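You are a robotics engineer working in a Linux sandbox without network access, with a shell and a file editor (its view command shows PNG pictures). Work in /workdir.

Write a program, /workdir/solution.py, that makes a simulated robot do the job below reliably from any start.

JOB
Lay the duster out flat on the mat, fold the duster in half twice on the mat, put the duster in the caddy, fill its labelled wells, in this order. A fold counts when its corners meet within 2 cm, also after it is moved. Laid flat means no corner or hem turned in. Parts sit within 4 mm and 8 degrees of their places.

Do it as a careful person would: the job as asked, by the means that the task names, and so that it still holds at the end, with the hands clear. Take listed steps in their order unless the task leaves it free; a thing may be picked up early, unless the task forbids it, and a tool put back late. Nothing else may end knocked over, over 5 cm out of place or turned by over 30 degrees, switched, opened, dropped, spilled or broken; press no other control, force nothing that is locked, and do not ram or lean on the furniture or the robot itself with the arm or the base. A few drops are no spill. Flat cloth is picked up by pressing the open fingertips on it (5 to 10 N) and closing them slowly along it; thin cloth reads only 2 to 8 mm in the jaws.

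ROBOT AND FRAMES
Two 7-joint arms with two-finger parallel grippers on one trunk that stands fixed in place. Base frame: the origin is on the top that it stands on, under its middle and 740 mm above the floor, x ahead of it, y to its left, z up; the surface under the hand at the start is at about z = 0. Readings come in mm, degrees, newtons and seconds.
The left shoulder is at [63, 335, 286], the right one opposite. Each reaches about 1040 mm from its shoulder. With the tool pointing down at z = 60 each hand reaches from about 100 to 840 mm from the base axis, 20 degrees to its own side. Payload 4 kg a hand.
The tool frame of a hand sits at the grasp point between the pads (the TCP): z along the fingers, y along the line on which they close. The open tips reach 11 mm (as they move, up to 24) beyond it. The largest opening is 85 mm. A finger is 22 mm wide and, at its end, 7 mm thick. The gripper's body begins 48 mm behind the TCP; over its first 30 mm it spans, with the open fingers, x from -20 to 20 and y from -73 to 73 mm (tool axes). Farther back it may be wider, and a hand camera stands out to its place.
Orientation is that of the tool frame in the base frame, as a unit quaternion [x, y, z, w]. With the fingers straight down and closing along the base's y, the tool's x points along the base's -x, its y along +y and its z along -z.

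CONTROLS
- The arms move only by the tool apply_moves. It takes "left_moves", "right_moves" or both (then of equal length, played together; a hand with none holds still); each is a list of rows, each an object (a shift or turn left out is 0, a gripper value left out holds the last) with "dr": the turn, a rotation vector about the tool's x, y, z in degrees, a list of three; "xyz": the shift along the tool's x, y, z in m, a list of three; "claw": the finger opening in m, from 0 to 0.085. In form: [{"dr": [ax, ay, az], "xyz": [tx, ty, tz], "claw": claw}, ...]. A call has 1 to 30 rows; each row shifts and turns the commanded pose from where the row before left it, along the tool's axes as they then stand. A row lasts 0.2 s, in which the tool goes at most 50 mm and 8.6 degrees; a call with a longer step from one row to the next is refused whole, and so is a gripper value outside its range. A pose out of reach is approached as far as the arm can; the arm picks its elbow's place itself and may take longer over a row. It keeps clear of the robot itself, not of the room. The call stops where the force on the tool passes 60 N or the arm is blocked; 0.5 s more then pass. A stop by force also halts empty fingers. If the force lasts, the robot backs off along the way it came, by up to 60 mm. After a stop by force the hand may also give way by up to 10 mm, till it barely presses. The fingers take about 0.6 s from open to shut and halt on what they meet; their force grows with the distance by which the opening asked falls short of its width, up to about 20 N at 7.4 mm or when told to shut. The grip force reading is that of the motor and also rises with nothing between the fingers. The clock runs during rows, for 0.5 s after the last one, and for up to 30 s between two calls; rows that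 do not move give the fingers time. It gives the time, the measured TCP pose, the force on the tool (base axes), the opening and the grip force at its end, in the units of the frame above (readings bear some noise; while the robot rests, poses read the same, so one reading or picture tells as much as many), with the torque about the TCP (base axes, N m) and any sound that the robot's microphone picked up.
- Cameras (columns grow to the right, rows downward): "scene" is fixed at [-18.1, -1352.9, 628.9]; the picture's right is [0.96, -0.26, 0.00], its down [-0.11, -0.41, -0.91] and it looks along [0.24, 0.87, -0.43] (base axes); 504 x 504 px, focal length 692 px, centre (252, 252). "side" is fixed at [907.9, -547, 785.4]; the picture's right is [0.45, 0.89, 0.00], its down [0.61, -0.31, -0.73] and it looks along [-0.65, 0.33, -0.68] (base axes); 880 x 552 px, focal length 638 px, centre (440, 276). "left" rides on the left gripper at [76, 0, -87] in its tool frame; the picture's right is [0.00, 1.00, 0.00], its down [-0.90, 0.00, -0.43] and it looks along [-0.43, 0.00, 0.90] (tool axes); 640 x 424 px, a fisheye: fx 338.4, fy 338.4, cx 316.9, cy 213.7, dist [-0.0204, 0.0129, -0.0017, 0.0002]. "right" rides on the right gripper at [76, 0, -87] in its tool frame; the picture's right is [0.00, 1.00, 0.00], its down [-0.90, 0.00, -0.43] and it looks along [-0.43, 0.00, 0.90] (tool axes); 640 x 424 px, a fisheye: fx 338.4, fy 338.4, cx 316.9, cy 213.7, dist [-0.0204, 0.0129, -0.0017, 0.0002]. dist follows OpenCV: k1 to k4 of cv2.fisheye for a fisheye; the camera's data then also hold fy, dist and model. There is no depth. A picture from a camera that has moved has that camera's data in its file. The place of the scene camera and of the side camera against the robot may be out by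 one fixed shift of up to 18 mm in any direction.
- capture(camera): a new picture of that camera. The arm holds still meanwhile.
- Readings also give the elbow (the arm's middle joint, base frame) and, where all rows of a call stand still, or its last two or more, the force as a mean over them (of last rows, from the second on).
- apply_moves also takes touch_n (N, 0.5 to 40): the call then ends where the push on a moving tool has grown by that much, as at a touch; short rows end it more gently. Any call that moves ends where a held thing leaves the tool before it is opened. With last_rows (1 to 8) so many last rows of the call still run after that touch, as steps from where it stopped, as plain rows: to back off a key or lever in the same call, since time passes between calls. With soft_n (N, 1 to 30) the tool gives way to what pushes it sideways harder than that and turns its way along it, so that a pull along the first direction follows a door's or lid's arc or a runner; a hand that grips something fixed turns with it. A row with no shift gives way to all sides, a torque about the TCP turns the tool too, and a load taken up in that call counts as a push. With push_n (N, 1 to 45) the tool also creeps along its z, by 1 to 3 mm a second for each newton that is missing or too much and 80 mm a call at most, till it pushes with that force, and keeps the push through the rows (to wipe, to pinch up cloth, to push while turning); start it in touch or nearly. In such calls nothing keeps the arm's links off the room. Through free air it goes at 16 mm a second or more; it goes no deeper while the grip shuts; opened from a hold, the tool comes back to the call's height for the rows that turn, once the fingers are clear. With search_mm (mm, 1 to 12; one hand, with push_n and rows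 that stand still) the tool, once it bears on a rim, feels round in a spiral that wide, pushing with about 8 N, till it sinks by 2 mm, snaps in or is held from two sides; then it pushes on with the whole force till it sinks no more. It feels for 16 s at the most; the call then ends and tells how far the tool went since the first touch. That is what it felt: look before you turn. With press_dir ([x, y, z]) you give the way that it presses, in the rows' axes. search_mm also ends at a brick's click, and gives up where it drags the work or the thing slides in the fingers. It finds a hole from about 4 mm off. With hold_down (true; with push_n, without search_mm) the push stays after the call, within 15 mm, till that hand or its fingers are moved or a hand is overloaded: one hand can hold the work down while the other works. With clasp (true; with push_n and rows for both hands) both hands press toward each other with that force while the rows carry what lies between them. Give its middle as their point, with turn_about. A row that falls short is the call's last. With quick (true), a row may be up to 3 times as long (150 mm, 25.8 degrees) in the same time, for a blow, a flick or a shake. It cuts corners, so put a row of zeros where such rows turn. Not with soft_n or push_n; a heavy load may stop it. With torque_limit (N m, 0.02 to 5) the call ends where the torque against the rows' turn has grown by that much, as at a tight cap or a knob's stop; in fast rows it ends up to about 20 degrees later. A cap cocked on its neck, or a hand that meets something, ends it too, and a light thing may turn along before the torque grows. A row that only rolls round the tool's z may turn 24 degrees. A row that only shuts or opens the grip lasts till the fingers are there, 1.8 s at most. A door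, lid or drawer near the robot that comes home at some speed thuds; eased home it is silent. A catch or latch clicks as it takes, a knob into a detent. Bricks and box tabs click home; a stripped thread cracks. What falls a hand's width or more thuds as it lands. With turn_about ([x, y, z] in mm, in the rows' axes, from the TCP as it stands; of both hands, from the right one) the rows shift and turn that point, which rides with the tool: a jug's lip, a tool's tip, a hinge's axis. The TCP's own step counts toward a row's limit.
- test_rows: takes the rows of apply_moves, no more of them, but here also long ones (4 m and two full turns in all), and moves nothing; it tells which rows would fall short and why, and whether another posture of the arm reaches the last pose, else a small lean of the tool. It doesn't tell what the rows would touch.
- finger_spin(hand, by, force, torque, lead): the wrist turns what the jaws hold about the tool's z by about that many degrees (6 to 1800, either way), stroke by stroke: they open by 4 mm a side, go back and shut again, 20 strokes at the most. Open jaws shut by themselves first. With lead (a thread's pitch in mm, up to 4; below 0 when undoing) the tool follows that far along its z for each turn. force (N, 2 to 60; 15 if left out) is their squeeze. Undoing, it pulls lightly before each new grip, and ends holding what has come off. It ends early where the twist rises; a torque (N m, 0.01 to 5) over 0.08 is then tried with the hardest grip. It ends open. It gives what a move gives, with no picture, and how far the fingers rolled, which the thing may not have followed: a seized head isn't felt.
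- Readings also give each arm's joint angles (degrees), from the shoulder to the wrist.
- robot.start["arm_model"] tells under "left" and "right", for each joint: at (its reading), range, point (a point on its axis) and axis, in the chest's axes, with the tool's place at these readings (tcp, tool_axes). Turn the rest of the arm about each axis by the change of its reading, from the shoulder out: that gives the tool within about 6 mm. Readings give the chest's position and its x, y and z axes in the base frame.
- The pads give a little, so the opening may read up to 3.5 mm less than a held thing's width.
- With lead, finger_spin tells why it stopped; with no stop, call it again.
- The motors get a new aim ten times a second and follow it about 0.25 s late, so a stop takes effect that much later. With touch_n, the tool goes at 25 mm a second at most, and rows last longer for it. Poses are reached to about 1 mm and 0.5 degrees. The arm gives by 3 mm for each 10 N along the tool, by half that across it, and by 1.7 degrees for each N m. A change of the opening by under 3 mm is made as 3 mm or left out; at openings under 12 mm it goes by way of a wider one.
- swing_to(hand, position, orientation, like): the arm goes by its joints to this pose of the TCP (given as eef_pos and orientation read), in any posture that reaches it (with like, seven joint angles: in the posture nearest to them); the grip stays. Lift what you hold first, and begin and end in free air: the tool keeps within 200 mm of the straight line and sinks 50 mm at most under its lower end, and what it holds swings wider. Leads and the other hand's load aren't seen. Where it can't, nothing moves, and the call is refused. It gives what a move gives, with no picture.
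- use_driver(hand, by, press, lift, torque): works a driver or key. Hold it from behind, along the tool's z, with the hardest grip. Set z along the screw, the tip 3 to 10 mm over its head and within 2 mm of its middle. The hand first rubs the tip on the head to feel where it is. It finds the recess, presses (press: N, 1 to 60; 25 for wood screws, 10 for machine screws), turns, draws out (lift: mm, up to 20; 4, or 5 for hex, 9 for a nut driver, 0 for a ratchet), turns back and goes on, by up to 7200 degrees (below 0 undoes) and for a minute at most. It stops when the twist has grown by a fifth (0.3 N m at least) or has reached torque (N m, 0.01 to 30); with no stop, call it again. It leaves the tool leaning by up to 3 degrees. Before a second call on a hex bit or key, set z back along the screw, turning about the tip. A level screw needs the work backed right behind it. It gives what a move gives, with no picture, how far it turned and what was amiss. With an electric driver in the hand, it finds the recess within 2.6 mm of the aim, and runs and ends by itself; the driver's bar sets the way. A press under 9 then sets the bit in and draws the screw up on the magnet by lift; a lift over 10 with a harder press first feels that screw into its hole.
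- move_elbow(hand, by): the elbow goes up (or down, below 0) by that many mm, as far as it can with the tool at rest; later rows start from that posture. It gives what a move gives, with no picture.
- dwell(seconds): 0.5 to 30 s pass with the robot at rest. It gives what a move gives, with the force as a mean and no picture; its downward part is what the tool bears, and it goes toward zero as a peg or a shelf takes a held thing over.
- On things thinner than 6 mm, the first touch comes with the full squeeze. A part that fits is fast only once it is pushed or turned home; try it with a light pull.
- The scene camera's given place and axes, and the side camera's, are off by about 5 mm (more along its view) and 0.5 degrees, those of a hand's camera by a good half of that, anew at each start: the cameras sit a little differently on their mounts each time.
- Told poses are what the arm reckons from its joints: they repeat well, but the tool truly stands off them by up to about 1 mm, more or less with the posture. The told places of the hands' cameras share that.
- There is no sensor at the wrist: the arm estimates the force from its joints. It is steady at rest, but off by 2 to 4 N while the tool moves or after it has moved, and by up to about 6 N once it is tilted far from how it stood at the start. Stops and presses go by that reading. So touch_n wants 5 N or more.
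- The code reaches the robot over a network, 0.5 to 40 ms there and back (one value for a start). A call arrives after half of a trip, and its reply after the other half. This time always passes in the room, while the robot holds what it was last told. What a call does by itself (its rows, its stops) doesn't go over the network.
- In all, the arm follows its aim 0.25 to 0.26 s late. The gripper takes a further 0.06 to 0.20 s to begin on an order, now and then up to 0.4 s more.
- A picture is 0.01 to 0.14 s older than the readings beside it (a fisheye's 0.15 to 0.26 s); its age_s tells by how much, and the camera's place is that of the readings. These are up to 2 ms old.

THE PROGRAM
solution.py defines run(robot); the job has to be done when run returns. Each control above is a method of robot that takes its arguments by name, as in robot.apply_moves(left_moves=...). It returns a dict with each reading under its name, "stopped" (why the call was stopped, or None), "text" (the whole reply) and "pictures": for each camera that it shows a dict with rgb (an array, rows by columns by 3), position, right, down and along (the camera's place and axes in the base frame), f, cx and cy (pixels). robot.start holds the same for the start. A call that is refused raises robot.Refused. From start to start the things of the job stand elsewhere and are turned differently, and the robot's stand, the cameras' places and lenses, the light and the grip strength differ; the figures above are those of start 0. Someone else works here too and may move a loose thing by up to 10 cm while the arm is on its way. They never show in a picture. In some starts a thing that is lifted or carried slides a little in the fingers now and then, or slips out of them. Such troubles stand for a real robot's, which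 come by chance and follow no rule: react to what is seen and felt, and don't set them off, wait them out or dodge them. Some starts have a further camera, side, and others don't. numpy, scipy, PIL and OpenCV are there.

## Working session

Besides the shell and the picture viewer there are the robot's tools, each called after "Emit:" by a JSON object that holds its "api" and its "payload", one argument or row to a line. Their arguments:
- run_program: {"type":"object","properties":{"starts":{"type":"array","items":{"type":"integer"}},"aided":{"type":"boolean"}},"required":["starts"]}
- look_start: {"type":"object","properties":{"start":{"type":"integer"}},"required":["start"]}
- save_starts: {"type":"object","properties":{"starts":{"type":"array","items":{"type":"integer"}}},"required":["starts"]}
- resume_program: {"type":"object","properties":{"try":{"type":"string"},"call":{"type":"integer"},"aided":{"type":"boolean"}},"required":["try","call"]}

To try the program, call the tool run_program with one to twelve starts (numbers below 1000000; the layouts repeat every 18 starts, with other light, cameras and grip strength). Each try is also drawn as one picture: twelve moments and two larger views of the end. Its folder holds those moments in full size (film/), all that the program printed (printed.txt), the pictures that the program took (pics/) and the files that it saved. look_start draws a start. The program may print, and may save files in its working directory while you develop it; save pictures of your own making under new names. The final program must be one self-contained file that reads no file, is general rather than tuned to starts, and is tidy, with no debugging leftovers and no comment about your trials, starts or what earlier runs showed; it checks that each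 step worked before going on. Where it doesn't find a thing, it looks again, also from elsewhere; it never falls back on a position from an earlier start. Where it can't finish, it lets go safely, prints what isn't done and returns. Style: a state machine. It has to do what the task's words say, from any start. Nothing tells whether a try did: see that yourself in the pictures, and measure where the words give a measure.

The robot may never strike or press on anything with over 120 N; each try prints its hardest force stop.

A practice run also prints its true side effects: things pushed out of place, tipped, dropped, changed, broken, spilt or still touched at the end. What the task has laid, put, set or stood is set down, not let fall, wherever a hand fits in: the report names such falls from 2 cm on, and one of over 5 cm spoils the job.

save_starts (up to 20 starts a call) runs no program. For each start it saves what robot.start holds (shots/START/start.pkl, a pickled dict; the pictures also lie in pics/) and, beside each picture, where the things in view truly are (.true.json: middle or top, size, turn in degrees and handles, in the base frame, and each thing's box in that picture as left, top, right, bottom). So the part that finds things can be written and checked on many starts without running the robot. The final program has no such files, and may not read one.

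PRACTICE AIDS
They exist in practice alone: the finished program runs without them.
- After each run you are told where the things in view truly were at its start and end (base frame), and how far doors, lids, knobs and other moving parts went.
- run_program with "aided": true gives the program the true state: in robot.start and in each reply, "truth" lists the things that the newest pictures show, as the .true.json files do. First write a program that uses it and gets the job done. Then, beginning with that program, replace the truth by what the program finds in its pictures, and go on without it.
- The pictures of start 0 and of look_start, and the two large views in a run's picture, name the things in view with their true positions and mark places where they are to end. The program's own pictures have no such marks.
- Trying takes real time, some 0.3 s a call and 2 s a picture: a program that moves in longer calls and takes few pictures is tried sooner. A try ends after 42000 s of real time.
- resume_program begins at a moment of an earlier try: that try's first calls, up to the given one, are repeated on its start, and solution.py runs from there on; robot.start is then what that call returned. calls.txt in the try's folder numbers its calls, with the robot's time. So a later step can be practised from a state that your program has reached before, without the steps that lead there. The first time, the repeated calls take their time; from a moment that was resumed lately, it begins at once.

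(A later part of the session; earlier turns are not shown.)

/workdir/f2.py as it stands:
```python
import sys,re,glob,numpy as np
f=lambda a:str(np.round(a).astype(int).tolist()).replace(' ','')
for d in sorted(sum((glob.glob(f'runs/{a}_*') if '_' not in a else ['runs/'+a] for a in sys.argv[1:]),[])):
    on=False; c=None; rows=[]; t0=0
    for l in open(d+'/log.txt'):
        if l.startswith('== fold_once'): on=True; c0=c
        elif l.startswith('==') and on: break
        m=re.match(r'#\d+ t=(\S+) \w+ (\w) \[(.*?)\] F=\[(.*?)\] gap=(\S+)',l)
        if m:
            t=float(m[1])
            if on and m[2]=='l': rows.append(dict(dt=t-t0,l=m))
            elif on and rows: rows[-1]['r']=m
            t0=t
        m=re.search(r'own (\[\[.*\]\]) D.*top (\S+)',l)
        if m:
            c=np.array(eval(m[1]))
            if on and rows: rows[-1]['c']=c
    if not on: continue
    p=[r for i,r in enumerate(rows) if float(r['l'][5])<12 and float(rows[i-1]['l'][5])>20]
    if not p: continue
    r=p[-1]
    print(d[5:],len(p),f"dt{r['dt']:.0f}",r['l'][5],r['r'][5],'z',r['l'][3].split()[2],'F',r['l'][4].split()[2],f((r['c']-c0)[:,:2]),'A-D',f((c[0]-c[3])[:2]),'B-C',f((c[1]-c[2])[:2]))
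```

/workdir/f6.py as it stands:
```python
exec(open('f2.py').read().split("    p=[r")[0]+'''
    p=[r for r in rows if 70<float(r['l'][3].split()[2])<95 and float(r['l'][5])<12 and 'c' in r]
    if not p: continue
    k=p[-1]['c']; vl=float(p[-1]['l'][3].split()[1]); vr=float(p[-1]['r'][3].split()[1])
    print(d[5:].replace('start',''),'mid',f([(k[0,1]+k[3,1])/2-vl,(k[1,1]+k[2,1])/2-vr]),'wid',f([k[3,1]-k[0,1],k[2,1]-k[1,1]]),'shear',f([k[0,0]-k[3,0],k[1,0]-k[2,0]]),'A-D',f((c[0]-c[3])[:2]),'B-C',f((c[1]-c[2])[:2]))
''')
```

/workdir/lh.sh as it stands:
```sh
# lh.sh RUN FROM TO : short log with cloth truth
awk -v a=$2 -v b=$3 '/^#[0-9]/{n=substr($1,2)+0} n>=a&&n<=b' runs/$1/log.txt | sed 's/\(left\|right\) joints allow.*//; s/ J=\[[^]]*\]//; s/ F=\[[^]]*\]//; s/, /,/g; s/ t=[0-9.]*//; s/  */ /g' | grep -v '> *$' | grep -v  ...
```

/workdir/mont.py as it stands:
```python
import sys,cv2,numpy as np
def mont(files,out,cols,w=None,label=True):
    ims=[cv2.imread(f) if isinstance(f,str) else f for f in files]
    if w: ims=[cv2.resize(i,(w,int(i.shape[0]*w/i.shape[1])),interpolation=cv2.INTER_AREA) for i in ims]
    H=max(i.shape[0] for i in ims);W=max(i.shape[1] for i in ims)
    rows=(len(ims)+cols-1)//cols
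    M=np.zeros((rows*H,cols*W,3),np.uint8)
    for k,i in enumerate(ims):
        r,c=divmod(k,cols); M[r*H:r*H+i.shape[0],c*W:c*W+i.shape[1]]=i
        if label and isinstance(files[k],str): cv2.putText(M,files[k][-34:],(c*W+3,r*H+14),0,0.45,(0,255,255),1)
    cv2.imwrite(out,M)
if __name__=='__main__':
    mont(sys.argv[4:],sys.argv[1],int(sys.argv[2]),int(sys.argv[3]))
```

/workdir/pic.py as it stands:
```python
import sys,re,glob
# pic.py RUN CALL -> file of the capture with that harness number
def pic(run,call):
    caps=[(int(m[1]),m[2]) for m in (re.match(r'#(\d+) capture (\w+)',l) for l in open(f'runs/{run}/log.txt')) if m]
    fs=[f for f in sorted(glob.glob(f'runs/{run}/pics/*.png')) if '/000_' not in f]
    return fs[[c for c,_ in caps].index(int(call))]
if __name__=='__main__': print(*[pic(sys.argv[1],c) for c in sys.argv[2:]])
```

Emit:
{"api": "run_program", "payload": {
  "starts": [72,75,78,79,80,88,89,90,91,92,93,94],
  "aided": true
}}

```text
start 72: the program ran to its end; ended at 274 s after 139 calls; force stops 0; side effects: none; picture: runs/167_start72/film.png
truly, at the start (base frame, mm): duster middle [408.0, -481.0, 17.0], its own corners [[262.0, -501.0, 12.0], [414.0, -634.0, 5.0], [525.0, -516.0, 5.0], [384.0, -338.0, 5.0]], 34% lying open; mat top [110.0, -103.0, 2.0], turned 45.0 degrees; caddy top [405.0, -480.0, 4.0], turned 48.0 degrees; caddy middle [432.0, -451.0, 13.0], turned -42.0 degrees; tool oil dropper middle [211.0, -404.0, 54.0], turned 60.0 degrees; polish tin middle [324.0, -250.0, 24.0], turned -98.0 degrees; grease stick middle [433.0, -179.0, 40.0], turned -55.0 degrees; round brush middle [310.0, -349.0, 53.0], turned -49.0 degrees; deep twenty-four socket middle [584.0, -682.0, 33.0], turned -57.0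 degrees; spark plug socket middle [641.0, -624.0, 32.0], turned -66.0 degrees; short thirty-two socket middle [524.0, -744.0, 19.0], turned 151.0 degrees; tall socket extension middle [638.0, -740.0, 63.0], turned -75.0 degrees; drive adaptor middle [705.0, -565.0, 20.0], turned -58.0 degrees; deep eighteen socket middle [576.0, -797.0, 33.0], turned 165.0 degrees; deep twenty-seven socket middle [698.0, -679.0, 33.0], turned -60.0 degrees
truly, at the end (base frame, mm): duster middle [412.0, -473.0, 9.0], its own corners [[411.0, -348.0, 6.0], [407.0, -347.0, 7.0], [401.0, -354.0, 10.0], [412.0, -359.0, 5.0]], 27% lying open; mat top [110.0, -103.0, 2.0], turned 45.0 degrees; caddy top [405.0, -480.0, 4.0], turned 48.0 degrees; caddy middle [432.0, -451.0, 13.0], turned -42.0 degrees; tool oil dropper middle [581.0, -129.0, 54.0], turned -165.0 degrees; polish tin middle [683.0, -263.0, 23.0], turned -69.0 degrees; grease stick middle [718.0, -332.0, 40.0], turned -55.0 degrees; round brush middle [632.0, -180.0, 53.0], turned -49.0 degrees; deep twenty-four socket middle [584.0, -682.0, 33.0], turned -57.0 degrees; spark plug socket middle [641.0, -624.0, 32.0], turned -66.0 degrees; short thirty-two socket middle [524.0, -744.0, 19.0], turned 151.0 degrees; drive adaptor middle [705.0, -565.0, 20.0], turned -58.0 degrees; tall socket extension middle [638.0, -740.0, 63.0], turned -75.0 degrees; deep eighteen socket middle [576.0, -797.0, 33.0], turned 165.0 degrees; deep twenty-seven socket middle [698.0, -679.0, 33.0], turned -60.0 degrees; short twenty-four socket middle [756.0, -619.0, 19.0], turned 175.0 degrees
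The job is done.

start 75: the program ran to its end; ended at 376 s after 178 calls; force stops 0; side effects: none; picture: runs/167_start75/film.png
truly, at the start (base frame, mm): duster middle [456.0, -515.0, 17.0], its own corners [[326.0, -582.0, 12.0], [513.0, -657.0, 5.0], [578.0, -510.0, 5.0], [387.0, -387.0, 5.0]], 35% lying open; mat top [110.0, -103.0, 2.0], turned 45.0 degrees; caddy top [454.0, -515.0, 4.0], turned 67.0 degrees; caddy middle [469.0, -479.0, 13.0], turned -23.0 degrees; tool oil dropper middle [194.0, -448.0, 54.0], turned -1.0 degrees; polish tin middle [360.0, -206.0, 24.0], turned 28.0 degrees; grease stick middle [229.0, -393.0, 40.0], turned -55.0 degrees; round brush middle [353.0, -292.0, 53.0], turned -21.0 degrees; deep twenty-four socket middle [585.0, -682.0, 33.0], turned -57.0 degrees; spark plug socket middle [641.0, -623.0, 32.0], turned -66.0 degrees; short thirty-two socket middle [524.0, -744.0, 19.0], turned 151.0 degrees; tall socket extension middle [639.0, -740.0, 63.0], turned -75.0 degrees; deep eighteen socket middle [576.0, -797.0, 33.0], turned 165.0 degrees; deep twenty-seven socket middle [699.0, -679.0, 33.0], turned -60.0 degrees; drive adaptor middle [705.0, -565.0, 20.0], turned -58.0 degrees; short twenty-four socket middle [756.0, -619.0, 19.0], turned 175.0 degrees
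truly, at the end (base frame, mm): duster middle [456.0, -504.0, 9.0], its own corners [[412.0, -386.0, 7.0], [412.0, -387.0, 9.0], [409.0, -394.0, 11.0], [414.0, -398.0, 5.0]], 27% lying open; mat top [110.0, -103.0, 2.0], turned 45.0 degrees; caddy top [454.0, -515.0, 4.0], turned 67.0 degrees; caddy middle [469.0, -479.0, 13.0], turned -23.0 degrees; tool oil dropper middle [597.0, -145.0, 54.0], turned 15.0 degrees; polish tin middle [718.0, -329.0, 23.0], turned 28.0 degrees; grease stick middle [646.0, -196.0, 40.0], turned 35.0 degrees; round brush middle [700.0, -246.0, 53.0], turned -21.0 degrees; deep twenty-four socket middle [585.0, -682.0, 33.0], turned -57.0 degrees; spark plug socket middle [641.0, -623.0, 32.0], turned -66.0 degrees; short thirty-two socket middle [524.0, -744.0, 19.0], turned 151.0 degrees; tall socket extension middle [639.0, -740.0, 63.0], turned -75.0 degrees; drive adaptor middle [705.0, -565.0, 20.0], turned -58.0 degrees; deep eighteen socket middle [576.0, -797.0, 33.0], turned 165.0 degrees; deep twenty-seven socket middle [699.0, -679.0, 33.0], turned -60.0 degrees; short twenty-four socket middle [756.0, -619.0, 19.0], turned 175.0 degrees
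The job is done.

start 78: the program ran to its end; ended at 753 s after 334 calls; force stops 0; side effects: none; picture: runs/167_start78/film.png
truly, at the start (base frame, mm): duster middle [397.0, -514.0, 17.0], its own corners [[255.0, -551.0, 12.0], [421.0, -664.0, 5.0], [517.0, -535.0, 5.0], [356.0, -374.0, 5.0]], 35% lying open; mat top [110.0, -103.0, 2.0], turned 45.0 degrees; caddy top [394.0, -513.0, 4.0], turned 54.0 degrees; caddy middle [417.0, -481.0, 13.0], turned -36.0 degrees; tool oil dropper middle [256.0, -383.0, 54.0], turned 10.0 degrees; polish tin middle [415.0, -163.0, 24.0], turned 163.0 degrees; grease stick middle [164.0, -302.0, 42.0], turned 2.0 degrees; round brush middle [323.0, -303.0, 53.0], turned -28.0 degrees; deep twenty-four socket middle [584.0, -682.0, 33.0], turned -57.0 degrees; short thirty-two socket middle [524.0, -744.0, 19.0], turned 151.0 degrees; spark plug socket middle [641.0, -624.0, 32.0], turned -66.0 degrees; tall socket extension middle [638.0, -740.0, 63.0], turned -75.0 degrees; deep eighteen socket middle [576.0, -797.0, 33.0], turned 165.0 degrees; deep twenty-seven socket middle [698.0, -679.0, 33.0], turned -60.0 degrees; drive adaptor middle [705.0, -565.0, 20.0], turned -58.0 degrees; short twenty-four socket middle [756.0, -619.0, 19.0], turned 175.0 degrees
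truly, at the end (base frame, mm): duster middle [155.0, -97.0, 6.0], its own corners [[403.0, -98.0, 3.0], [115.0, -287.0, 3.0], [-32.0, -141.0, 5.0], [229.0, 76.0, 10.0]], 78% lying open; mat top [110.0, -103.0, 2.0], turned 45.0 degrees; caddy top [394.0, -513.0, 4.0], turned 54.0 degrees; caddy middle [417.0, -481.0, 13.0], turned -36.0 degrees; tool oil dropper middle [646.0, -194.0, 54.0], turned 9.0 degrees; polish tin middle [714.0, -330.0, 23.0], turned 162.0 degrees; grease stick middle [594.0, -144.0, 40.0], turned 107.0 degrees; round brush middle [697.0, -246.0, 53.0], turned -28.0 degrees
smooth: the duster does not lie flat
lay_anew: a move fell short of its pose
smooth: a move was stopped: stopped in row 1 (right hand): the arm was blocked (hand on the robot's body); the commanded pose is now the measured one
recover: the hands could not be raised
recover: the hands could not be raised
smooth: the duster does not lie flat
smooth: a move fell short of its pose
smooth: a move fell short of its pose
smooth: a move fell short of its pose
smooth: a move fell short of its pose
smooth: a move fell short of its pose
Not done: lay the duster flat, fold it once, fold it again, put it in the caddy, put the oil in its well, put the polish in its well, put the grease in its well, put the brush in its well.

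start 79: the program ran to its end; ended at 435 s after 252 calls; force stops 0; side effects: duster is still touched; picture: runs/167_start79/film.png
truly, at the start (base frame, mm): duster middle [437.0, -494.0, 17.0], its own corners [[291.0, -505.0, 12.0], [434.0, -647.0, 5.0], [551.0, -537.0, 5.0], [423.0, -349.0, 5.0]], 35% lying open; mat top [110.0, -103.0, 2.0], turned 45.0 degrees; caddy top [435.0, -493.0, 4.0], turned 44.0 degrees; caddy middle [463.0, -466.0, 13.0], turned -46.0 degrees; tool oil dropper middle [218.0, -432.0, 54.0], turned 139.0 degrees; polish tin middle [372.0, -196.0, 24.0], turned -146.0 degrees; grease stick middle [393.0, -261.0, 40.0], turned 37.0 degrees; round brush middle [272.0, -324.0, 53.0], turned -59.0 degrees; deep twenty-four socket middle [584.0, -682.0, 33.0], turned -57.0 degrees; spark plug socket middle [641.0, -624.0, 32.0], turned -66.0 degrees; short thirty-two socket middle [524.0, -744.0, 19.0], turned 151.0 degrees; tall socket extension middle [638.0, -740.0, 63.0], turned -75.0 degrees; drive adaptor middle [705.0, -565.0, 20.0], turned -58.0 degrees; deep eighteen socket middle [576.0, -797.0, 33.0], turned 165.0 degrees; deep twenty-seven socket middle [698.0, -679.0, 33.0], turned -60.0 degrees; short twenty-four socket middle [756.0, -619.0, 19.0], turned 175.0 degrees
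truly, at the end (base frame, mm): duster middle [381.0, -276.0, 210.0], its own corners [[393.0, -286.0, 1.0], [400.0, -202.0, 164.0], [304.0, -255.0, 244.0], [301.0, -347.0, 162.0]], 18% lying open; mat top [110.0, -103.0, 2.0], turned 45.0 degrees; caddy top [435.0, -493.0, 4.0], turned 44.0 degrees; caddy middle [463.0, -466.0, 13.0], turned -46.0 degrees; tool oil dropper middle [595.0, -145.0, 54.0], turned -70.0 degrees; polish tin middle [715.0, -328.0, 23.0], turned -145.0 degrees; grease stick middle [697.0, -246.0, 40.0], turned 37.0 degrees; round brush middle [646.0, -195.0, 53.0], turned -75.0 degrees
eft hand): the arm was blocked (upper arm on something outside); the commanded pose is now the measured one
recover: a move was stopped: stopped in row 5 (left hand): the arm was blocked (upper arm on something outside); the commanded pose is now the measured one
recover: a move was stopped: stopped in row 4 (left hand): the arm was blocked (upper arm on something outside); the commanded pose is now the measured one
recover: a move was stopped: stopped in row 5 (left hand): the arm was blocked (upper arm on something outside); the commanded pose is now the measured one
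recover: a move was stopped: stopped in row 4 (left hand): the arm was blocked (upper arm on something outside); the commanded pose is now the measured one
recover: a move was stopped: stopped in row 5 (left hand): the arm was blocked (upper arm on something outside); the commanded pose is now the measured one
recover: a move was stopped: stopped in row 5 (left hand): the arm was blocked (upper arm on something outside); the commanded pose is now the measured one
recover: a move was stopped: stopped in row 4 (left hand): the arm was blocked (upper arm on something outside); the commanded pose is now the measured one
recover: a move was stopped: stopped in row 4 (left hand): the arm was blocked (upper arm on something outside); the commanded pose is now the measured one
recover: a move was stopped: stopped in row 5 (left hand): the arm was blocked (upper arm on something outside); the commanded pose is now the measured one
recover: a move was stopped: stopped in row 5 (left hand): the arm was blocked (upper arm on something outside); the commanded pose is now the measured one
recover: a move was stopped: stopped in row 5 (left hand): the arm was blocked (upper arm on something outside); the commanded pose is now the measured one
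recover: a move was stopped: stopped in row 5 (left hand): the arm was blocked (upper arm on something outside); the commanded pose is now the measured one
recover: a move was stopped: stopped in row 5 (left hand): the arm was blocked (upper arm on something outside); the commanded pose is now the measured one
the hands may not be clear: a move was stopped: stopped in row 5 (left hand): the arm was blocked (upper arm on something outside); the commanded pose is now the measured one
Not done: lay the duster flat, fold it once, fold it again, put it in the caddy, put the oil in its well, put the polish in its well, put the grease in its well, put the brush in its well.

start 80: the program ran to its end; ended at 278 s after 139 calls; force stops 0; side effects: none; picture: runs/167_start80/film.png
truly, at the start (base frame, mm): duster middle [383.0, -504.0, 17.0], its own corners [[239.0, -530.0, 12.0], [396.0, -656.0, 5.0], [501.0, -534.0, 5.0], [354.0, -361.0, 5.0]], 35% lying open; mat top [110.0, -103.0, 2.0], turned 45.0 degrees; caddy top [381.0, -503.0, 4.0], turned 50.0 degrees; caddy middle [406.0, -473.0, 13.0], turned -40.0 degrees; tool oil dropper middle [200.0, -438.0, 54.0], turned -49.0 degrees; polish tin middle [222.0, -360.0, 23.0], turned 78.0 degrees; grease stick middle [164.0, -401.0, 40.0], turned -56.0 degrees; round brush middle [325.0, -264.0, 53.0], turned -43.0 degrees; deep twenty-four socket middle [584.0, -682.0, 33.0], turned -57.0 degrees; spark plug socket middle [641.0, -624.0, 32.0], turned -66.0 degrees; short thirty-two socket middle [524.0, -744.0, 19.0], turned 151.0 degrees; drive adaptor middle [705.0, -565.0, 20.0], turned -58.0 degrees; tall socket extension middle [638.0, -740.0, 63.0], turned -75.0 degrees
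truly, at the end (base frame, mm): duster middle [389.0, -495.0, 9.0], its own corners [[387.0, -370.0, 8.0], [382.0, -370.0, 8.0], [374.0, -376.0, 10.0], [386.0, -381.0, 5.0]], 27% lying open; mat top [110.0, -103.0, 2.0], turned 45.0 degrees; caddy top [381.0, -503.0, 4.0], turned 50.0 degrees; caddy middle [406.0, -473.0, 13.0], turned -40.0 degrees; tool oil dropper middle [630.0, -180.0, 54.0], turned -48.0 degrees; polish tin middle [681.0, -262.0, 23.0], turned 154.0 degrees; grease stick middle [580.0, -128.0, 40.0], turned 154.0 degrees; round brush middle [715.0, -332.0, 53.0], turned -43.0 degrees; deep twenty-four socket middle [584.0, -682.0, 33.0], turned -57.0 degrees; short thirty-two socket middle [524.0, -744.0, 19.0], turned 151.0 degrees; spark plug socket middle [641.0, -624.0, 32.0], turned -66.0 degrees; tall socket extension middle [638.0, -740.0, 63.0], turned -75.0 degrees; deep eighteen socket middle [576.0, -797.0, 33.0], turned 165.0 degrees; drive adaptor middle [705.0, -565.0, 20.0], turned -58.0 degrees; deep twenty-seven socket middle [698.0, -679.0, 33.0], turned -60.0 degrees
The job is done.

start 88: the program ran to its end; ended at 300 s after 143 calls; force stops 0; side effects: none; picture: runs/167_start88/film.png
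truly, at the start (base frame, mm): duster middle [471.0, -451.0, 17.0], its own corners [[329.0, -489.0, 12.0], [496.0, -602.0, 5.0], [591.0, -472.0, 5.0], [430.0, -311.0, 5.0]], 35% lying open; mat top [110.0, -103.0, 2.0], turned 45.0 degrees; caddy top [469.0, -450.0, 4.0], turned 55.0 degrees; caddy middle [491.0, -419.0, 13.0], turned -35.0 degrees; tool oil dropper middle [200.0, -504.0, 54.0], turned -159.0 degrees; polish tin middle [381.0, -211.0, 23.0], turned 88.0 degrees; grease stick middle [316.0, -273.0, 40.0], turned 41.0 degrees; round brush middle [230.0, -375.0, 53.0], turned -62.0 degrees; deep twenty-four socket middle [585.0, -682.0, 33.0], turned -57.0 degrees; short thirty-two socket middle [524.0, -744.0, 19.0], turned 151.0 degrees; spark plug socket middle [641.0, -623.0, 32.0], turned -66.0 degrees; tall socket extension middle [639.0, -740.0, 63.0], turned -75.0 degrees; deep eighteen socket middle [576.0, -797.0, 33.0], turned 165.0 degrees; deep twenty-seven socket middle [699.0, -679.0, 33.0], turned -60.0 degrees; drive adaptor middle [705.0, -565.0, 20.0], turned -58.0 degrees; short twenty-four socket middle [756.0, -619.0, 19.0], turned 175.0 degrees
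truly, at the end (base frame, mm): duster middle [469.0, -445.0, 9.0], its own corners [[453.0, -319.0, 7.0], [444.0, -322.0, 9.0], [438.0, -330.0, 13.0], [455.0, -332.0, 6.0]], 27% lying open; mat top [110.0, -103.0, 2.0], turned 45.0 degrees; caddy top [469.0, -450.0, 4.0], turned 54.0 degrees; caddy middle [492.0, -419.0, 13.0], turned -36.0 degrees; tool oil dropper middle [580.0, -130.0, 54.0], turned -159.0 degrees; polish tin middle [732.0, -317.0, 23.0], turned 88.0 degrees; grease stick middle [680.0, -231.0, 40.0], turned 41.0 degrees; round brush middle [632.0, -182.0, 53.0], turned -76.0 degrees; spark plug socket middle [641.0, -623.0, 32.0], turned -66.0 degrees; deep twenty-four socket middle [585.0, -682.0, 33.0], turned -57.0 degrees; drive adaptor middle [705.0, -565.0, 20.0], turned -58.0 degrees; short thirty-two socket middle [524.0, -744.0, 19.0], turned 151.0 degrees; tall socket extension middle [639.0, -740.0, 63.0], turned -75.0 degrees; deep twenty-seven socket middle [699.0, -679.0, 33.0], turned -60.0 degrees; short twenty-four socket middle [756.0, -619.0, 19.0], turned 175.0 degrees; deep eighteen socket middle [576.0, -797.0, 33.0], turned 165.0 degrees
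The job is done.

start 89: the program ran to its end; ended at 321 s after 163 calls; force stops 0; side effects: none; picture: runs/167_start89/film.png
truly, at the start (base frame, mm): duster middle [392.0, -500.0, 17.0], its own corners [[250.0, -464.0, 12.0], [342.0, -644.0, 5.0], [488.0, -576.0, 5.0], [424.0, -358.0, 5.0]], 35% lying open; mat top [110.0, -103.0, 2.0], turned 45.0 degrees; caddy top [391.0, -498.0, 4.0], turned 26.0 degrees; caddy middle [426.0, -481.0, 13.0], turned -64.0 degrees; tool oil dropper middle [174.0, -446.0, 54.0], turned -126.0 degrees; polish tin middle [429.0, -174.0, 23.0], turned 28.0 degrees; grease stick middle [225.0, -372.0, 40.0], turned 145.0 degrees; round brush middle [353.0, -272.0, 53.0], turned -18.0 degrees; spark plug socket middle [641.0, -624.0, 32.0], turned -66.0 degrees; deep twenty-four socket middle [584.0, -682.0, 33.0], turned -57.0 degrees; tall socket extension middle [638.0, -740.0, 63.0], turned -75.0 degrees; drive adaptor middle [705.0, -565.0, 20.0], turned -58.0 degrees; short thirty-two socket middle [524.0, -744.0, 19.0], turned 151.0 degrees; deep twenty-seven socket middle [698.0, -679.0, 33.0], turned -60.0 degrees; deep eighteen socket middle [576.0, -797.0, 33.0], turned 165.0 degrees; short twenty-four socket middle [756.0, -619.0, 19.0], turned 175.0 degrees
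truly, at the end (base frame, mm): duster middle [390.0, -495.0, 9.0], its own corners [[438.0, -378.0, 7.0], [439.0, -381.0, 9.0], [432.0, -385.0, 11.0], [431.0, -385.0, 5.0]], 27% lying open; mat top [110.0, -103.0, 2.0], turned 45.0 degrees; caddy top [391.0, -498.0, 4.0], turned 26.0 degrees; caddy middle [426.0, -481.0, 13.0], turned -64.0 degrees; tool oil dropper middle [597.0, -146.0, 54.0], turned -155.0 degrees; polish tin middle [715.0, -334.0, 23.0], turned 30.0 degrees; grease stick middle [647.0, -196.0, 40.0], turned -110.0 degrees; round brush middle [698.0, -249.0, 53.0], turned -18.0 degrees; deep twenty-four socket middle [584.0, -682.0, 33.0], turned -57.0 degrees; short thirty-two socket middle [524.0, -744.0, 19.0], turned 151.0 degrees; spark plug socket middle [641.0, -624.0, 32.0], turned -66.0 degrees; tall socket extension middle [638.0, -740.0, 63.0], turned -75.0 degrees; drive adaptor middle [705.0, -565.0, 20.0], turned -58.0 degrees; deep eighteen socket middle [576.0, -797.0, 33.0], turned 165.0 degrees; deep twenty-seven socket middle [698.0, -679.0, 33.0], turned -60.0 degrees; short twenty-four socket middle [756.0, -619.0, 19.0], turned 175.0 degrees
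park: the polish is not in the hand
The job is done.

start 90: the program ran to its end; ended at 415 s after 210 calls; force stops 0; side effects: none; picture: runs/167_start90/film.png
truly, at the start (base frame, mm): duster middle [408.0, -481.0, 17.0], its own corners [[262.0, -501.0, 12.0], [414.0, -634.0, 5.0], [525.0, -516.0, 5.0], [384.0, -338.0, 5.0]], 34% lying open; mat top [110.0, -103.0, 2.0], turned 45.0 degrees; caddy top [405.0, -480.0, 4.0], turned 48.0 degrees; caddy middle [432.0, -451.0, 13.0], turned -42.0 degrees; tool oil dropper middle [211.0, -404.0, 54.0], turned 60.0 degrees; polish tin middle [324.0, -250.0, 24.0], turned -98.0 degrees; grease stick middle [433.0, -179.0, 40.0], turned -55.0 degrees; round brush middle [310.0, -349.0, 53.0], turned -49.0 degrees; deep twenty-four socket middle [584.0, -682.0, 33.0], turned -57.0 degrees; spark plug socket middle [641.0, -624.0, 32.0], turned -66.0 degrees; short thirty-two socket middle [524.0, -744.0, 19.0], turned 151.0 degrees; drive adaptor middle [705.0, -565.0, 20.0], turned -58.0 degrees; tall socket extension middle [638.0, -740.0, 63.0], turned -75.0 degrees
truly, at the end (base frame, mm): duster middle [415.0, -485.0, 10.0], its own corners [[415.0, -360.0, 6.0], [420.0, -362.0, 8.0], [420.0, -366.0, 11.0], [407.0, -371.0, 5.0]], 26% lying open; mat top [110.0, -103.0, 2.0], turned 45.0 degrees; caddy top [405.0, -480.0, 4.0], turned 48.0 degrees; caddy middle [432.0, -451.0, 13.0], turned -42.0 degrees; tool oil dropper middle [579.0, -126.0, 54.0], turned -165.0 degrees; polish tin middle [683.0, -260.0, 23.0], turned -71.0 degrees; grease stick middle [717.0, -329.0, 40.0], turned -55.0 degrees; round brush middle [630.0, -176.0, 53.0], turned -49.0 degrees; deep twenty-four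 socket middle [584.0, -682.0, 33.0], turned -57.0 degrees; spark plug socket middle [641.0, -624.0, 32.0], turned -66.0 degrees; short thirty-two socket middle [524.0, -744.0, 19.0], turned 151.0 degrees; drive adaptor middle [705.0, -565.0, 20.0], turned -58.0 degrees; tall socket extension middle [638.0, -740.0, 63.0], turned -75.0 degrees; deep eighteen socket middle [576.0, -797.0, 33.0], turned 165.0 degrees; deep twenty-seven socket middle [698.0, -679.0, 33.0], turned -60.0 degrees; short twenty-four socket middle [756.0, -619.0, 19.0], turned 175.0 degrees
fold_once: the duster does not rise evenly
fold_once: the duster does not rise evenly
The job is done.

start 91: the program ran to its end; ended at 351 s after 177 calls; force stops 1, the hardest at 60 N; side effects: none; picture: runs/167_start91/film.png
truly, at the start (base frame, mm): duster middle [382.0, -490.0, 17.0], its own corners [[236.0, -497.0, 12.0], [374.0, -643.0, 5.0], [495.0, -536.0, 5.0], [372.0, -345.0, 5.0]], 35% lying open; mat top [110.0, -103.0, 2.0], turned 45.0 degrees; caddy top [380.0, -489.0, 4.0], turned 42.0 degrees; caddy middle [409.0, -463.0, 13.0], turned -48.0 degrees; tool oil dropper middle [330.0, -268.0, 54.0], turned 175.0 degrees; polish tin middle [479.0, -222.0, 23.0], turned -167.0 degrees; grease stick middle [225.0, -404.0, 40.0], turned 19.0 degrees; round brush middle [272.0, -333.0, 53.0], turned -34.0 degrees; deep twenty-four socket middle [584.0, -682.0, 33.0], turned -57.0 degrees; short thirty-two socket middle [524.0, -744.0, 19.0], turned 151.0 degrees; spark plug socket middle [641.0, -624.0, 32.0], turned -66.0 degrees
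truly, at the end (base frame, mm): duster middle [382.0, -487.0, 9.0], its own corners [[397.0, -361.0, 7.0], [398.0, -364.0, 9.0], [392.0, -370.0, 11.0], [393.0, -369.0, 5.0]], 26% lying open; mat top [110.0, -103.0, 2.0], turned 45.0 degrees; caddy top [379.0, -487.0, 4.0], turned 42.0 degrees; caddy middle [408.0, -461.0, 13.0], turned -48.0 degrees; tool oil dropper middle [697.0, -247.0, 54.0], turned 175.0 degrees; polish tin middle [712.0, -332.0, 23.0], turned -179.0 degrees; grease stick middle [595.0, -145.0, 40.0], turned 156.0 degrees; round brush middle [646.0, -196.0, 53.0], turned -48.0 degrees; deep twenty-four socket middle [584.0, -682.0, 33.0], turned -57.0 degrees; short thirty-two socket middle [524.0, -744.0, 19.0], turned 151.0 degrees; spark plug socket middle [641.0, -624.0, 32.0], turned -66.0 degrees; tall socket extension middle [638.0, -740.0, 63.0], turned -75.0 degrees; drive adaptor middle [705.0, -565.0, 20.0], turned -58.0 degrees; deep eighteen socket middle [576.0, -797.0, 33.0], turned 165.0 degrees; deep twenty-seven socket middle [698.0, -679.0, 33.0], turned -60.0 degrees
park: a move was stopped: stopped in row 4 (right hand): the force on the tool passed its limit at 60 N (the readings are from after the stop); the commanded pose is now the measured one
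park: a move was stopped: stopped in row 7 (right hand): the held thing left the tool; the commanded pose is now the measured one
The job is done.

start 92: the program ran to its end; ended at 258 s after 136 calls; force stops 0; side effects: none; picture: runs/167_start92/film.png
truly, at the start (base frame, mm): duster middle [370.0, -532.0, 17.0], its own corners [[224.0, -544.0, 12.0], [368.0, -685.0, 5.0], [484.0, -574.0, 5.0], [354.0, -388.0, 5.0]], 35% lying open; mat top [110.0, -103.0, 2.0], turned 45.0 degrees; caddy top [368.0, -531.0, 4.0], turned 44.0 degrees; caddy middle [395.0, -504.0, 13.0], turned -46.0 degrees; tool oil dropper middle [241.0, -413.0, 54.0], turned 10.0 degrees; polish tin middle [388.0, -253.0, 23.0], turned 132.0 degrees; grease stick middle [215.0, -357.0, 40.0], turned 127.0 degrees; round brush middle [288.0, -325.0, 53.0], turned -67.0 degrees; deep twenty-four socket middle [584.0, -682.0, 33.0], turned -57.0 degrees; spark plug socket middle [641.0, -624.0, 32.0], turned -66.0 degrees; short thirty-two socket middle [524.0, -744.0, 19.0], turned 151.0 degrees; drive adaptor middle [705.0, -565.0, 20.0], turned -58.0 degrees; tall socket extension middle [638.0, -740.0, 63.0], turned -75.0 degrees
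truly, at the end (base frame, mm): duster middle [371.0, -528.0, 9.0], its own corners [[377.0, -400.0, 7.0], [386.0, -405.0, 8.0], [386.0, -416.0, 10.0], [375.0, -408.0, 5.0]], 26% lying open; mat top [110.0, -103.0, 2.0], turned 45.0 degrees; caddy top [367.0, -531.0, 4.0], turned 44.0 degrees; caddy middle [395.0, -504.0, 13.0], turned -46.0 degrees; tool oil dropper middle [650.0, -198.0, 54.0], turned 10.0 degrees; polish tin middle [717.0, -335.0, 23.0], turned 132.0 degrees; grease stick middle [601.0, -158.0, 40.0], turned -116.0 degrees; round brush middle [701.0, -250.0, 53.0], turned -82.0 degrees; deep twenty-four socket middle [584.0, -682.0, 33.0], turned -57.0 degrees; short thirty-two socket middle [524.0, -744.0, 19.0], turned 151.0 degrees; spark plug socket middle [641.0, -624.0, 32.0], turned -66.0 degrees; tall socket extension middle [638.0, -740.0, 63.0], turned -75.0 degrees; deep eighteen socket middle [576.0, -797.0, 33.0], turned 165.0 degrees; drive adaptor middle [705.0, -565.0, 20.0], turned -58.0 degrees; deep twenty-seven socket middle [698.0, -679.0, 33.0], turned -60.0 degrees
The job is done.

start 93: the program ran to its end; ended at 301 s after 140 calls; force stops 0; side effects: none; picture: runs/167_start93/film.png
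truly, at the start (base frame, mm): duster middle [456.0, -515.0, 17.0], its own corners [[326.0, -582.0, 12.0], [513.0, -657.0, 5.0], [578.0, -510.0, 5.0], [387.0, -388.0, 5.0]], 35% lying open; mat top [110.0, -103.0, 2.0], turned 45.0 degrees; caddy top [454.0, -515.0, 4.0], turned 67.0 degrees; caddy middle [469.0, -479.0, 13.0], turned -23.0 degrees; tool oil dropper middle [194.0, -448.0, 54.0], turned -1.0 degrees; polish tin middle [360.0, -206.0, 24.0], turned 28.0 degrees; grease stick middle [229.0, -393.0, 40.0], turned -55.0 degrees; round brush middle [353.0, -293.0, 53.0], turned -21.0 degrees; deep twenty-four socket middle [584.0, -682.0, 33.0], turned -57.0 degrees; spark plug socket middle [641.0, -624.0, 32.0], turned -66.0 degrees; short thirty-two socket middle [524.0, -744.0, 19.0], turned 151.0 degrees; drive adaptor middle [705.0, -565.0, 20.0], turned -58.0 degrees; tall socket extension middle [638.0, -740.0, 63.0], turned -75.0 degrees; deep twenty-seven socket middle [698.0, -679.0, 33.0], turned -60.0 degrees; deep eighteen socket middle [576.0, -797.0, 33.0], turned 165.0 degrees
truly, at the end (base frame, mm): duster middle [461.0, -516.0, 10.0], its own corners [[421.0, -400.0, 5.0], [425.0, -399.0, 7.0], [423.0, -404.0, 11.0], [415.0, -408.0, 5.0]], 26% lying open; mat top [110.0, -103.0, 2.0], turned 45.0 degrees; caddy top [454.0, -515.0, 4.0], turned 67.0 degrees; caddy middle [469.0, -479.0, 13.0], turned -23.0 degrees; tool oil dropper middle [598.0, -145.0, 54.0], turned 15.0 degrees; polish tin middle [719.0, -331.0, 23.0], turned 28.0 degrees; grease stick middle [647.0, -195.0, 40.0], turned 34.0 degrees; round brush middle [699.0, -247.0, 53.0], turned -21.0 degrees; deep twenty-four socket middle [584.0, -682.0, 33.0], turned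 -57.0 degrees; spark plug socket middle [641.0, -624.0, 32.0], turned -66.0 degrees; short thirty-two socket middle [524.0, -744.0, 19.0], turned 151.0 degrees; tall socket extension middle [638.0, -740.0, 63.0], turned -75.0 degrees; drive adaptor middle [705.0, -565.0, 20.0], turned -58.0 degrees; deep eighteen socket middle [576.0, -797.0, 33.0], turned 165.0 degrees; deep twenty-seven socket middle [698.0, -679.0, 33.0], turned -60.0 degrees; short twenty-four socket middle [756.0, -619.0, 19.0], turned 175.0 degrees
The job is done.

start 94: the program ran to its end; ended at 283 s after 139 calls; force stops 0; side effects: none; picture: runs/167_start94/film.png
truly, at the start (base frame, mm): duster middle [392.0, -526.0, 17.0], its own corners [[246.0, -512.0, 12.0], [364.0, -676.0, 5.0], [498.0, -587.0, 5.0], [402.0, -381.0, 5.0]], 34% lying open; mat top [110.0, -103.0, 2.0], turned 45.0 degrees; caddy top [390.0, -525.0, 4.0], turned 34.0 degrees; caddy middle [423.0, -503.0, 13.0], turned -56.0 degrees; tool oil dropper middle [174.0, -436.0, 54.0], turned -32.0 degrees; polish tin middle [396.0, -255.0, 23.0], turned 71.0 degrees; grease stick middle [266.0, -404.0, 40.0], turned 110.0 degrees; round brush middle [287.0, -322.0, 53.0], turned -50.0 degrees; deep twenty-four socket middle [584.0, -682.0, 33.0], turned -57.0 degrees; short thirty-two socket middle [524.0, -744.0, 19.0], turned 151.0 degrees; spark plug socket middle [641.0, -624.0, 32.0], turned -66.0 degrees; tall socket extension middle [638.0, -740.0, 63.0], turned -75.0 degrees; deep eighteen socket middle [576.0, -797.0, 33.0], turned 165.0 degrees; deep twenty-seven socket middle [698.0, -679.0, 33.0], turned -60.0 degrees; drive adaptor middle [705.0, -565.0, 20.0], turned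 -58.0 degrees; short twenty-four socket middle [756.0, -619.0, 19.0], turned 175.0 degrees
truly, at the end (base frame, mm): duster middle [391.0, -520.0, 9.0], its own corners [[425.0, -399.0, 7.0], [423.0, -400.0, 9.0], [417.0, -405.0, 11.0], [419.0, -407.0, 5.0]], 26% lying open; mat top [110.0, -103.0, 2.0], turned 45.0 degrees; caddy top [390.0, -525.0, 4.0], turned 34.0 degrees; caddy middle [423.0, -503.0, 13.0], turned -56.0 degrees; tool oil dropper middle [599.0, -146.0, 54.0], turned -63.0 degrees; polish tin middle [717.0, -333.0, 23.0], turned 70.0 degrees; grease stick middle [650.0, -197.0, 40.0], turned 110.0 degrees; round brush middle [701.0, -251.0, 53.0], turned -95.0 degrees; deep twenty-four socket middle [584.0, -682.0, 33.0], turned -57.0 degrees; short thirty-two socket middle [524.0, -744.0, 19.0], turned 151.0 degrees; spark plug socket middle [641.0, -624.0, 32.0], turned -66.0 degrees; tall socket extension middle [638.0, -740.0, 63.0], turned -75.0 degrees; deep eighteen socket middle [576.0, -797.0, 33.0], turned 165.0 degrees; drive adaptor middle [705.0, -565.0, 20.0], turned -58.0 degrees; deep twenty-seven socket middle [698.0, -679.0, 33.0], turned -60.0 degrees; short twenty-four socket middle [756.0, -619.0, 19.0], turned 175.0 degrees
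The job is done.
```

```bash
cd /workdir; python res.py 167 | cut -c1-260; python f6.py 167; for s in 78 79 75; do echo; grep '^==\|^!!' runs/167_start$s/log.txt | head -16 | cut -c1-120; done
```

```text
167_start72 wells 0 mat A[-11, 60] [[0,-4,1],[5,-4,3],[8,9,-1]] 16/16 end [[3,-3,1],[12,-3,4],[7,9,-1]] 13/13
167_start75 wells 0 mat A[-7, 54] [[-1,-1,1],[1,-2,3],[9,8,-2]] 13/13 end [[0,0,2],[7,3,4],[7,10,-2]] 12/12
167_start78 wells 0 lay_anew#155 lay_anew#161 <lay_anew#161 a move fell short of its pose> <smooth#181 row 1 (right hand): the arm was blocked (han> <recover#186 the hands could not be raised> lay_anew#232 lay_anew#238 end [[338,-70,0],[338,-278,2],[0,-246,7]]
167_start79 wells 0 <fold_twice#105 the second fold is not even> lay_anew#142 <lay_anew#142 row 7 (left hand): the arm was blocked (uppe> <recover#152 row 3 (left hand): the arm was blocked (uppe> <recover#168 row 4 (left hand): the arm was blocked (uppe> <rec
167_start80 wells 0 mat A[-9, 60] [[2,-3,1],[5,-7,2],[8,8,-2]] 15/16 end [[3,-4,0],[13,-5,2],[8,7,-3]] 14/14
167_start88 wells 0 mat A[-8, 58] [[4,-6,1],[9,-9,4],[12,16,1]] 25/25 end [[9,-4,2],[19,-3,6],[8,11,-1]] 19/20
167_start89 wells 0 <park#11 the polish is not in the hand> mat A[-10, 64] [[1,-2,1],[3,-2,3],[8,6,-2]] 11/11 end [[1,3,2],[9,1,4],[9,0,-2]] 10/10
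167_start90 wells 0 <fold_once#89 the duster does not rise evenly> mat A[-11, 64] [[-2,7,3],[0,11,5],[14,11,0]] 17/17 end [[-2,5,2],[1,8,5],[13,3,-1]] 16/16
167_start91 wells 0 <park#11 row 4 (right hand): the force on the tool pa> <park#31 row 7 (right hand): the held thing left the > mat A[-14, 61] [[0,0,1],[4,1,3],[8,8,-2]] 12/12 end [[2,3,2],[10,3,4],[9,3,-2]] 10/11
167_start92 wells 0 mat A[-1, 55] [[-5,4,0],[-5,13,2],[5,9,-2]] 13/14 end [[-3,10,1],[5,17,3],[7,4,-2]] 18/19
167_start93 wells 0 mat A[-10, 66] [[-3,2,1],[2,0,7],[13,-4,0]] 17/17 end [[-3,2,2],[2,4,6],[10,1,0]] 13/14
167_start94 wells 0 mat A[-6, 62] [[0,-6,2],[5,-5,4],[8,7,-3]] 15/16 end [[2,-1,2],[9,-1,4],[9,1,-2]] 10/11
167_72 mid [-3,-1] wid [277,281] shear [-5,-6] A-D [-7,-10] B-C [-7,-7]
167_75 mid [-2,-2] wid [270,281] shear [-5,-5] A-D [-10,-9] B-C [-6,-9]
167_79 mid [3,0] wid [269,281] shear [-11,-8] A-D [-20,26] B-C [-21,-7]
167_80 mid [-1,-2] wid [270,282] shear [-7,-8] A-D [-8,-6] B-C [-9,-5]
167_88 mid [-2,0] wid [270,280] shear [-8,-7] A-D [-12,-18] B-C [-10,-5]
167_89 mid [-1,1] wid [270,281] shear [-8,-7] A-D [-9,-7] B-C [-9,-3]
167_90 mid [14,-4] wid [273,275] shear [-24,-24] A-D [-31,-303] B-C [-27,-273]
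167_91 mid [-2,0] wid [270,282] shear [-4,-5] A-D [-8,-9] B-C [-7,-10]
167_92 mid [-2,-1] wid [271,282] shear [-3,-5] A-D [-8,-8] B-C [-7,-8]
167_93 mid [0,1] wid [279,277] shear [-7,-8] A-D [-12,4] B-C [-13,-5]
167_94 mid [-3,-1] wid [268,282] shear [-3,-4] A-D [-8,-8] B-C [-8,-11]

== survey after call 0 rt=0 cpu=1
== park after call 12 rt=43 cpu=6
== park after call 25 rt=63 cpu=7
== park after call 38 rt=81 cpu=8
== park after call 51 rt=100 cpu=9
== spread after call 70 rt=126 cpu=10
== smooth after call 84 rt=280 cpu=11
== lay_anew after call 155 rt=616 cpu=12
== lay_anew after call 161 rt=663 cpu=12
!! TROUBLE a move fell short of its pose
== recover after call 168 rt=712 cpu=13
== smooth after call 181 rt=770 cpu=17
!! TROUBLE a move was stopped: stopped in row 1 (right hand): the arm was blocked (hand on the robot's body); the comman
== recover after call 186 rt=797 cpu=17
!! TROUBLE the hands could not be raised
== recover after call 189 rt=804 cpu=17

== survey after call 0 rt=0 cpu=0
== park after call 11 rt=35 cpu=6
== park after call 25 rt=56 cpu=7
== park after call 38 rt=74 cpu=8
== park after call 51 rt=92 cpu=9
== spread after call 64 rt=110 cpu=10
== smooth after call 78 rt=226 cpu=10
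== fold_once after call 88 rt=255 cpu=10
== align after call 105 rt=421 cpu=11
== fold_twice after call 105 rt=421 cpu=11
!! TROUBLE the second fold is not even
== recover after call 125 rt=601 cpu=11
== lay_anew after call 142 rt=633 cpu=16
!! TROUBLE a move was stopped: stopped in row 7 (left hand): the arm was blocked (upper arm on something outside); the c
== recover after call 152 rt=750 cpu=17
!! TROUBLE a move was stopped: stopped in row 3 (left hand): the arm was blocked (upper arm on something outside); the c

== survey after call 0 rt=0 cpu=1
== park after call 12 rt=40 cpu=6
== park after call 25 rt=60 cpu=7
== park after call 40 rt=80 cpu=8
== park after call 53 rt=101 cpu=9
== spread after call 66 rt=121 cpu=10
== smooth after call 80 rt=328 cpu=10
== fold_once after call 126 rt=497 cpu=11
== align after call 144 rt=598 cpu=12
== fold_twice after call 144 rt=598 cpu=12
== put_in after call 164 rt=746 cpu=12
== fill after call 176 rt=804 cpu=12
== end rt=805
```

```bash
cd /workdir && sh lh.sh 167_start78 70 155 170 | grep 'own\|cloth' | grep -v '^ own' | cut -c1-140; sh lh.sh 167_start78 72 83 150; python mont.py a.png 2 640 $(python pic.py 167_start78 84 99 155) $(python pic.py 167_start75 80)
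```

```text
#72 capture right own [[419,-214,12],[617,-177,5],[593,-18,5],[366,-18,5]] D 297/297 open 0.35 top 55.0
 cloth_tip [370.2 -18.5 8. ]
 cloth_tip [ 420.9 -215.7 8. ]
#84 capture right own [[-93,-110,3],[244,-111,6],[250,211,1],[-88,216,3]] D 470/470 open 0.88 top 29.0
 cloth [[-89,-108],[247,-111],[267,219],[-93,210]] sides [336.4 330.6 360.1 317.3] area 0.851 blunt [15.6 17. 14.1 19.8]
#89 capture right own [[-105,-100,3],[247,-120,6],[249,197,1],[-91,232,3]] D 487/487 open 0.9 top 28.0
 cloth [[-100,-98],[249,-120],[266,204],[-88,229]] sides [349.9 324.4 354.9 327.4] area 0.857 blunt [15.6 15.6 13.5 23.3]
#94 capture right own [[-93,-131,3],[261,-105,2],[247,200,1],[-99,223,8]] D 487/488 open 0.91 top 21.0
 cloth [[-88,-130],[263,-105],[253,223],[-96,224]] sides [352.5 327.7 349.3 353.6] area 0.872 blunt [14.1 16.3 14.1 14.1]
#100 capture right own [[-100,-136,3],[258,-131,2],[254,169,1],[-96,221,8]] D 499/499 open 0.94 top 21.0
 cloth [[-95,-134],[258,-130],[259,193],[-92,221]] sides [353.7 323.8 352. 355. ] area 0.894 blunt [14.9 17. 14.1 15.6]
#105 capture right own [[-87,-128,3],[263,-100,3],[256,199,1],[-91,221,3]] D 479/479 open 0.89 top 22.0
 cloth [[-83,-128],[265,-102],[260,225],[-86,217]] sides [349.2 326.5 346.1 345.4] area 0.851 blunt [15.6 15.6 14.8 14.1]
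#110 capture right own [[-86,-129,3],[200,-33,6],[257,198,1],[-91,221,3]] D 474/474 open 0.77 top 37.0
 cloth [[-82,-127],[202,-35],[261,224],[-85,218]] sides [298.8 265.5 346.6 345.3] area 0.725 blunt [15.6 17. 15.6 15.6]
#115 capture right own [[-86,-129,3],[225,-89,6],[252,203,1],[-98,228,8]] D 474/474 open 0.87 top 28.0
 cloth [[-82,-126],[228,-87],[256,230],[-95,229]] sides [312.4 318.5 351.3 355.3] area 0.828 blunt [17. 17. 17. 15.6]
#120 capture right own [[-100,-135,3],[260,-129,2],[255,170,1],[-95,223,8]] D 500/500 open 0.94 top 21.0
 cloth [[-96,-133],[260,-128],[260,196],[-93,223]] sides [356. 324.4 354.1 356. ] area 0.907 blunt [14.1 17. 15.6 14.1]
#125 capture right own [[-87,-128,3],[261,-101,2],[255,198,1],[-93,223,4]] D 480/480 open 0.91 top 21.0
 cloth [[-84,-126],[262,-100],[260,223],[-89,221]] sides [346.7 323.7 348.6 347.6] area 0.863 blunt [17. 17. 17. 17.]
#130 capture right own [[-103,-131,3],[255,-131,2],[254,168,1],[-96,226,10]] D 501/501 open 0.94 top 20.0
 cloth [[-98,-129],[257,-130],[261,195],[-93,228]] sides [355.3 324.7 354.8 356.9] area 0.904 blunt [15.6 14.1 15.6 15.6]
#135 capture right own [[-86,-127,3],[262,-100,3],[254,197,1],[-94,226,5]] D 482/482 open 0.91 top 20.0
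 cloth [[-83,-126],[263,-101],[259,222],[-90,224]] sides [347.2 323. 348.8 350.5] area 0.864 blunt [14.1 15.6 17. 14.1]
#140 capture right own [[-100,-132,3],[257,-130,2],[255,168,1],[-94,226,9]] D 500/500 open 0.94 top 20.0
 cloth [[-96,-130],[259,-128],[261,196],[-92,227]] sides [355. 324. 354.8 357.1] area 0.903 blunt [12.7 17. 15.6 14.1]
#145 capture right own [[-100,-132,3],[192,-66,6],[255,167,1],[-94,226,9]] D 464/464 open 0.8 top 42.0
 cloth [[-97,-131],[193,-66],[260,193],[-93,227]] sides [297.2 267.2 355.1 357.9] area 0.765 blunt [14.1 15.6 17. 14.1]
#150 capture right own [[-100,-132,3],[231,-111,6],[255,170,1],[-96,223,7]] D 468/468 open 0.89 top 27.0
 cloth [[-96,-131],[234,-110],[261,195],[-92,223]] sides [331. 306.9 354.8 354.3] area 0.855 blunt [13.4 15.6 17. 13.4]
#155 capture right own [[-99,-136,3],[259,-130,5],[255,166,1],[-95,222,10]] D 499/499 open 0.95 top 20.0
 cloth [[-95,-135],[261,-131],[262,191],[-92,222]] sides [356. 322. 355.2 356.8] area 0.904 blunt [15.6 15.6 15.6 12.7]
#72 capture right own [[419,-214,12],[617,-177,5],[593,-18,5],[366,-18,5]] D 297/297 open 0.35 top 55.0
 true grease stick [371.2 313.2 40. ] tilt 0
 cloth_tip [370.2 -18.5 8. ]
 cloth_tip [ 420.9 -215.7 8. ]
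#73 ap r [ 435.8 -184.2 33.9] gap=23.9 
 own [[420,-214,6],[617,-177,5],[593,-18,5],[366,-18,5]] D 297/297 open 0.35 top 55.0
#74 ap r [ 436.8 -184.6 30.6] gap=2.7 
 own [[409,-202,5],[617,-177,5],[593,-18,5],[366,-18,5]] D 298/298 open 0.34 top 57.0
#75 ap l [383. -40.7 35.6] gap=37.6 
 own [[409,-202,5],[617,-177,5],[593,-18,5],[366,-18,5]] D 297/297 open 0.34 top 57.0
#76 ap l [384.9 -40.1 32. ] gap=5.7 
 own [[409,-202,5],[617,-177,5],[593,-17,5],[371,-30,5]] D 286/286 open 0.33 top 57.0
#77 ap l [382.9 -39.4 100.9] gap=2.3 
#77 ap r [ 435.9 -184. 101.8] gap=2.7 
 own [[414,-206,68],[617,-177,5],[593,-17,5],[373,-37,58]] D 282/287 open 0.34 top 90.0
#78 ap l [315.5 212.7 423.2] gap=2.3 
#78 ap r [328. -62.4 421.3] gap=2.7 
 own [[312,-86,383],[346,-87,96],[326,251,99],[311,218,380]] D 339/441 open 0.16 top 414.0
#79 ap l [ 89. 206.8 170.2] gap=2.3 
#79 ap r [ 90. -67.5 169.8] gap=2.7 
 own [[74,-98,134],[276,-98,3],[261,238,1],[72,215,130]] D 385/407 open 0.57 top 160.0
#80 ap l [-64.8 192.1 38.4] gap=2.3 
#80 ap r [-63.6 -84.8 37. ] gap=2.7 
 own [[-82,-112,4],[244,-111,6],[250,211,1],[-82,208,5]] D 463/463 open 0.86 top 30.0
#81 ap l [-64.7 192. 38.3] gap=35.3 
#81 ap r [-63.5 -83.7 36.9] gap=34.9 
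 own [[-93,-110,3],[244,-111,6],[250,211,1],[-88,216,3]] D 470/470 open 0.88 top 29.0
#82 ap l [-54.8 202.2 158.6] gap=35.7 
#82 ap r [-53.4 -89.9 157.4] gap=34.9 
#83 ap l [-72.2 269.1 299.6] gap=85.3 
#83 ap r [ 86.8 -9.5 378.7] gap=85.3 Traceback (most recent call last):
  File "/workdir/pic.py", line 7, in <module>
    if __name__=='__main__': print(*[pic(sys.argv[1],c) for c in sys.argv[2:]])
                                     ~~~^^^^^^^^^^^^^^^
  File "/workdir/pic.py", line 6, in pic
    return fs[[c for c,_ in caps].index(int(call))]
              ~~~~~~~~~~~~~~~~~~~~~~~~~^^^^^^^^^^^
ValueError: 99 is not in list
```

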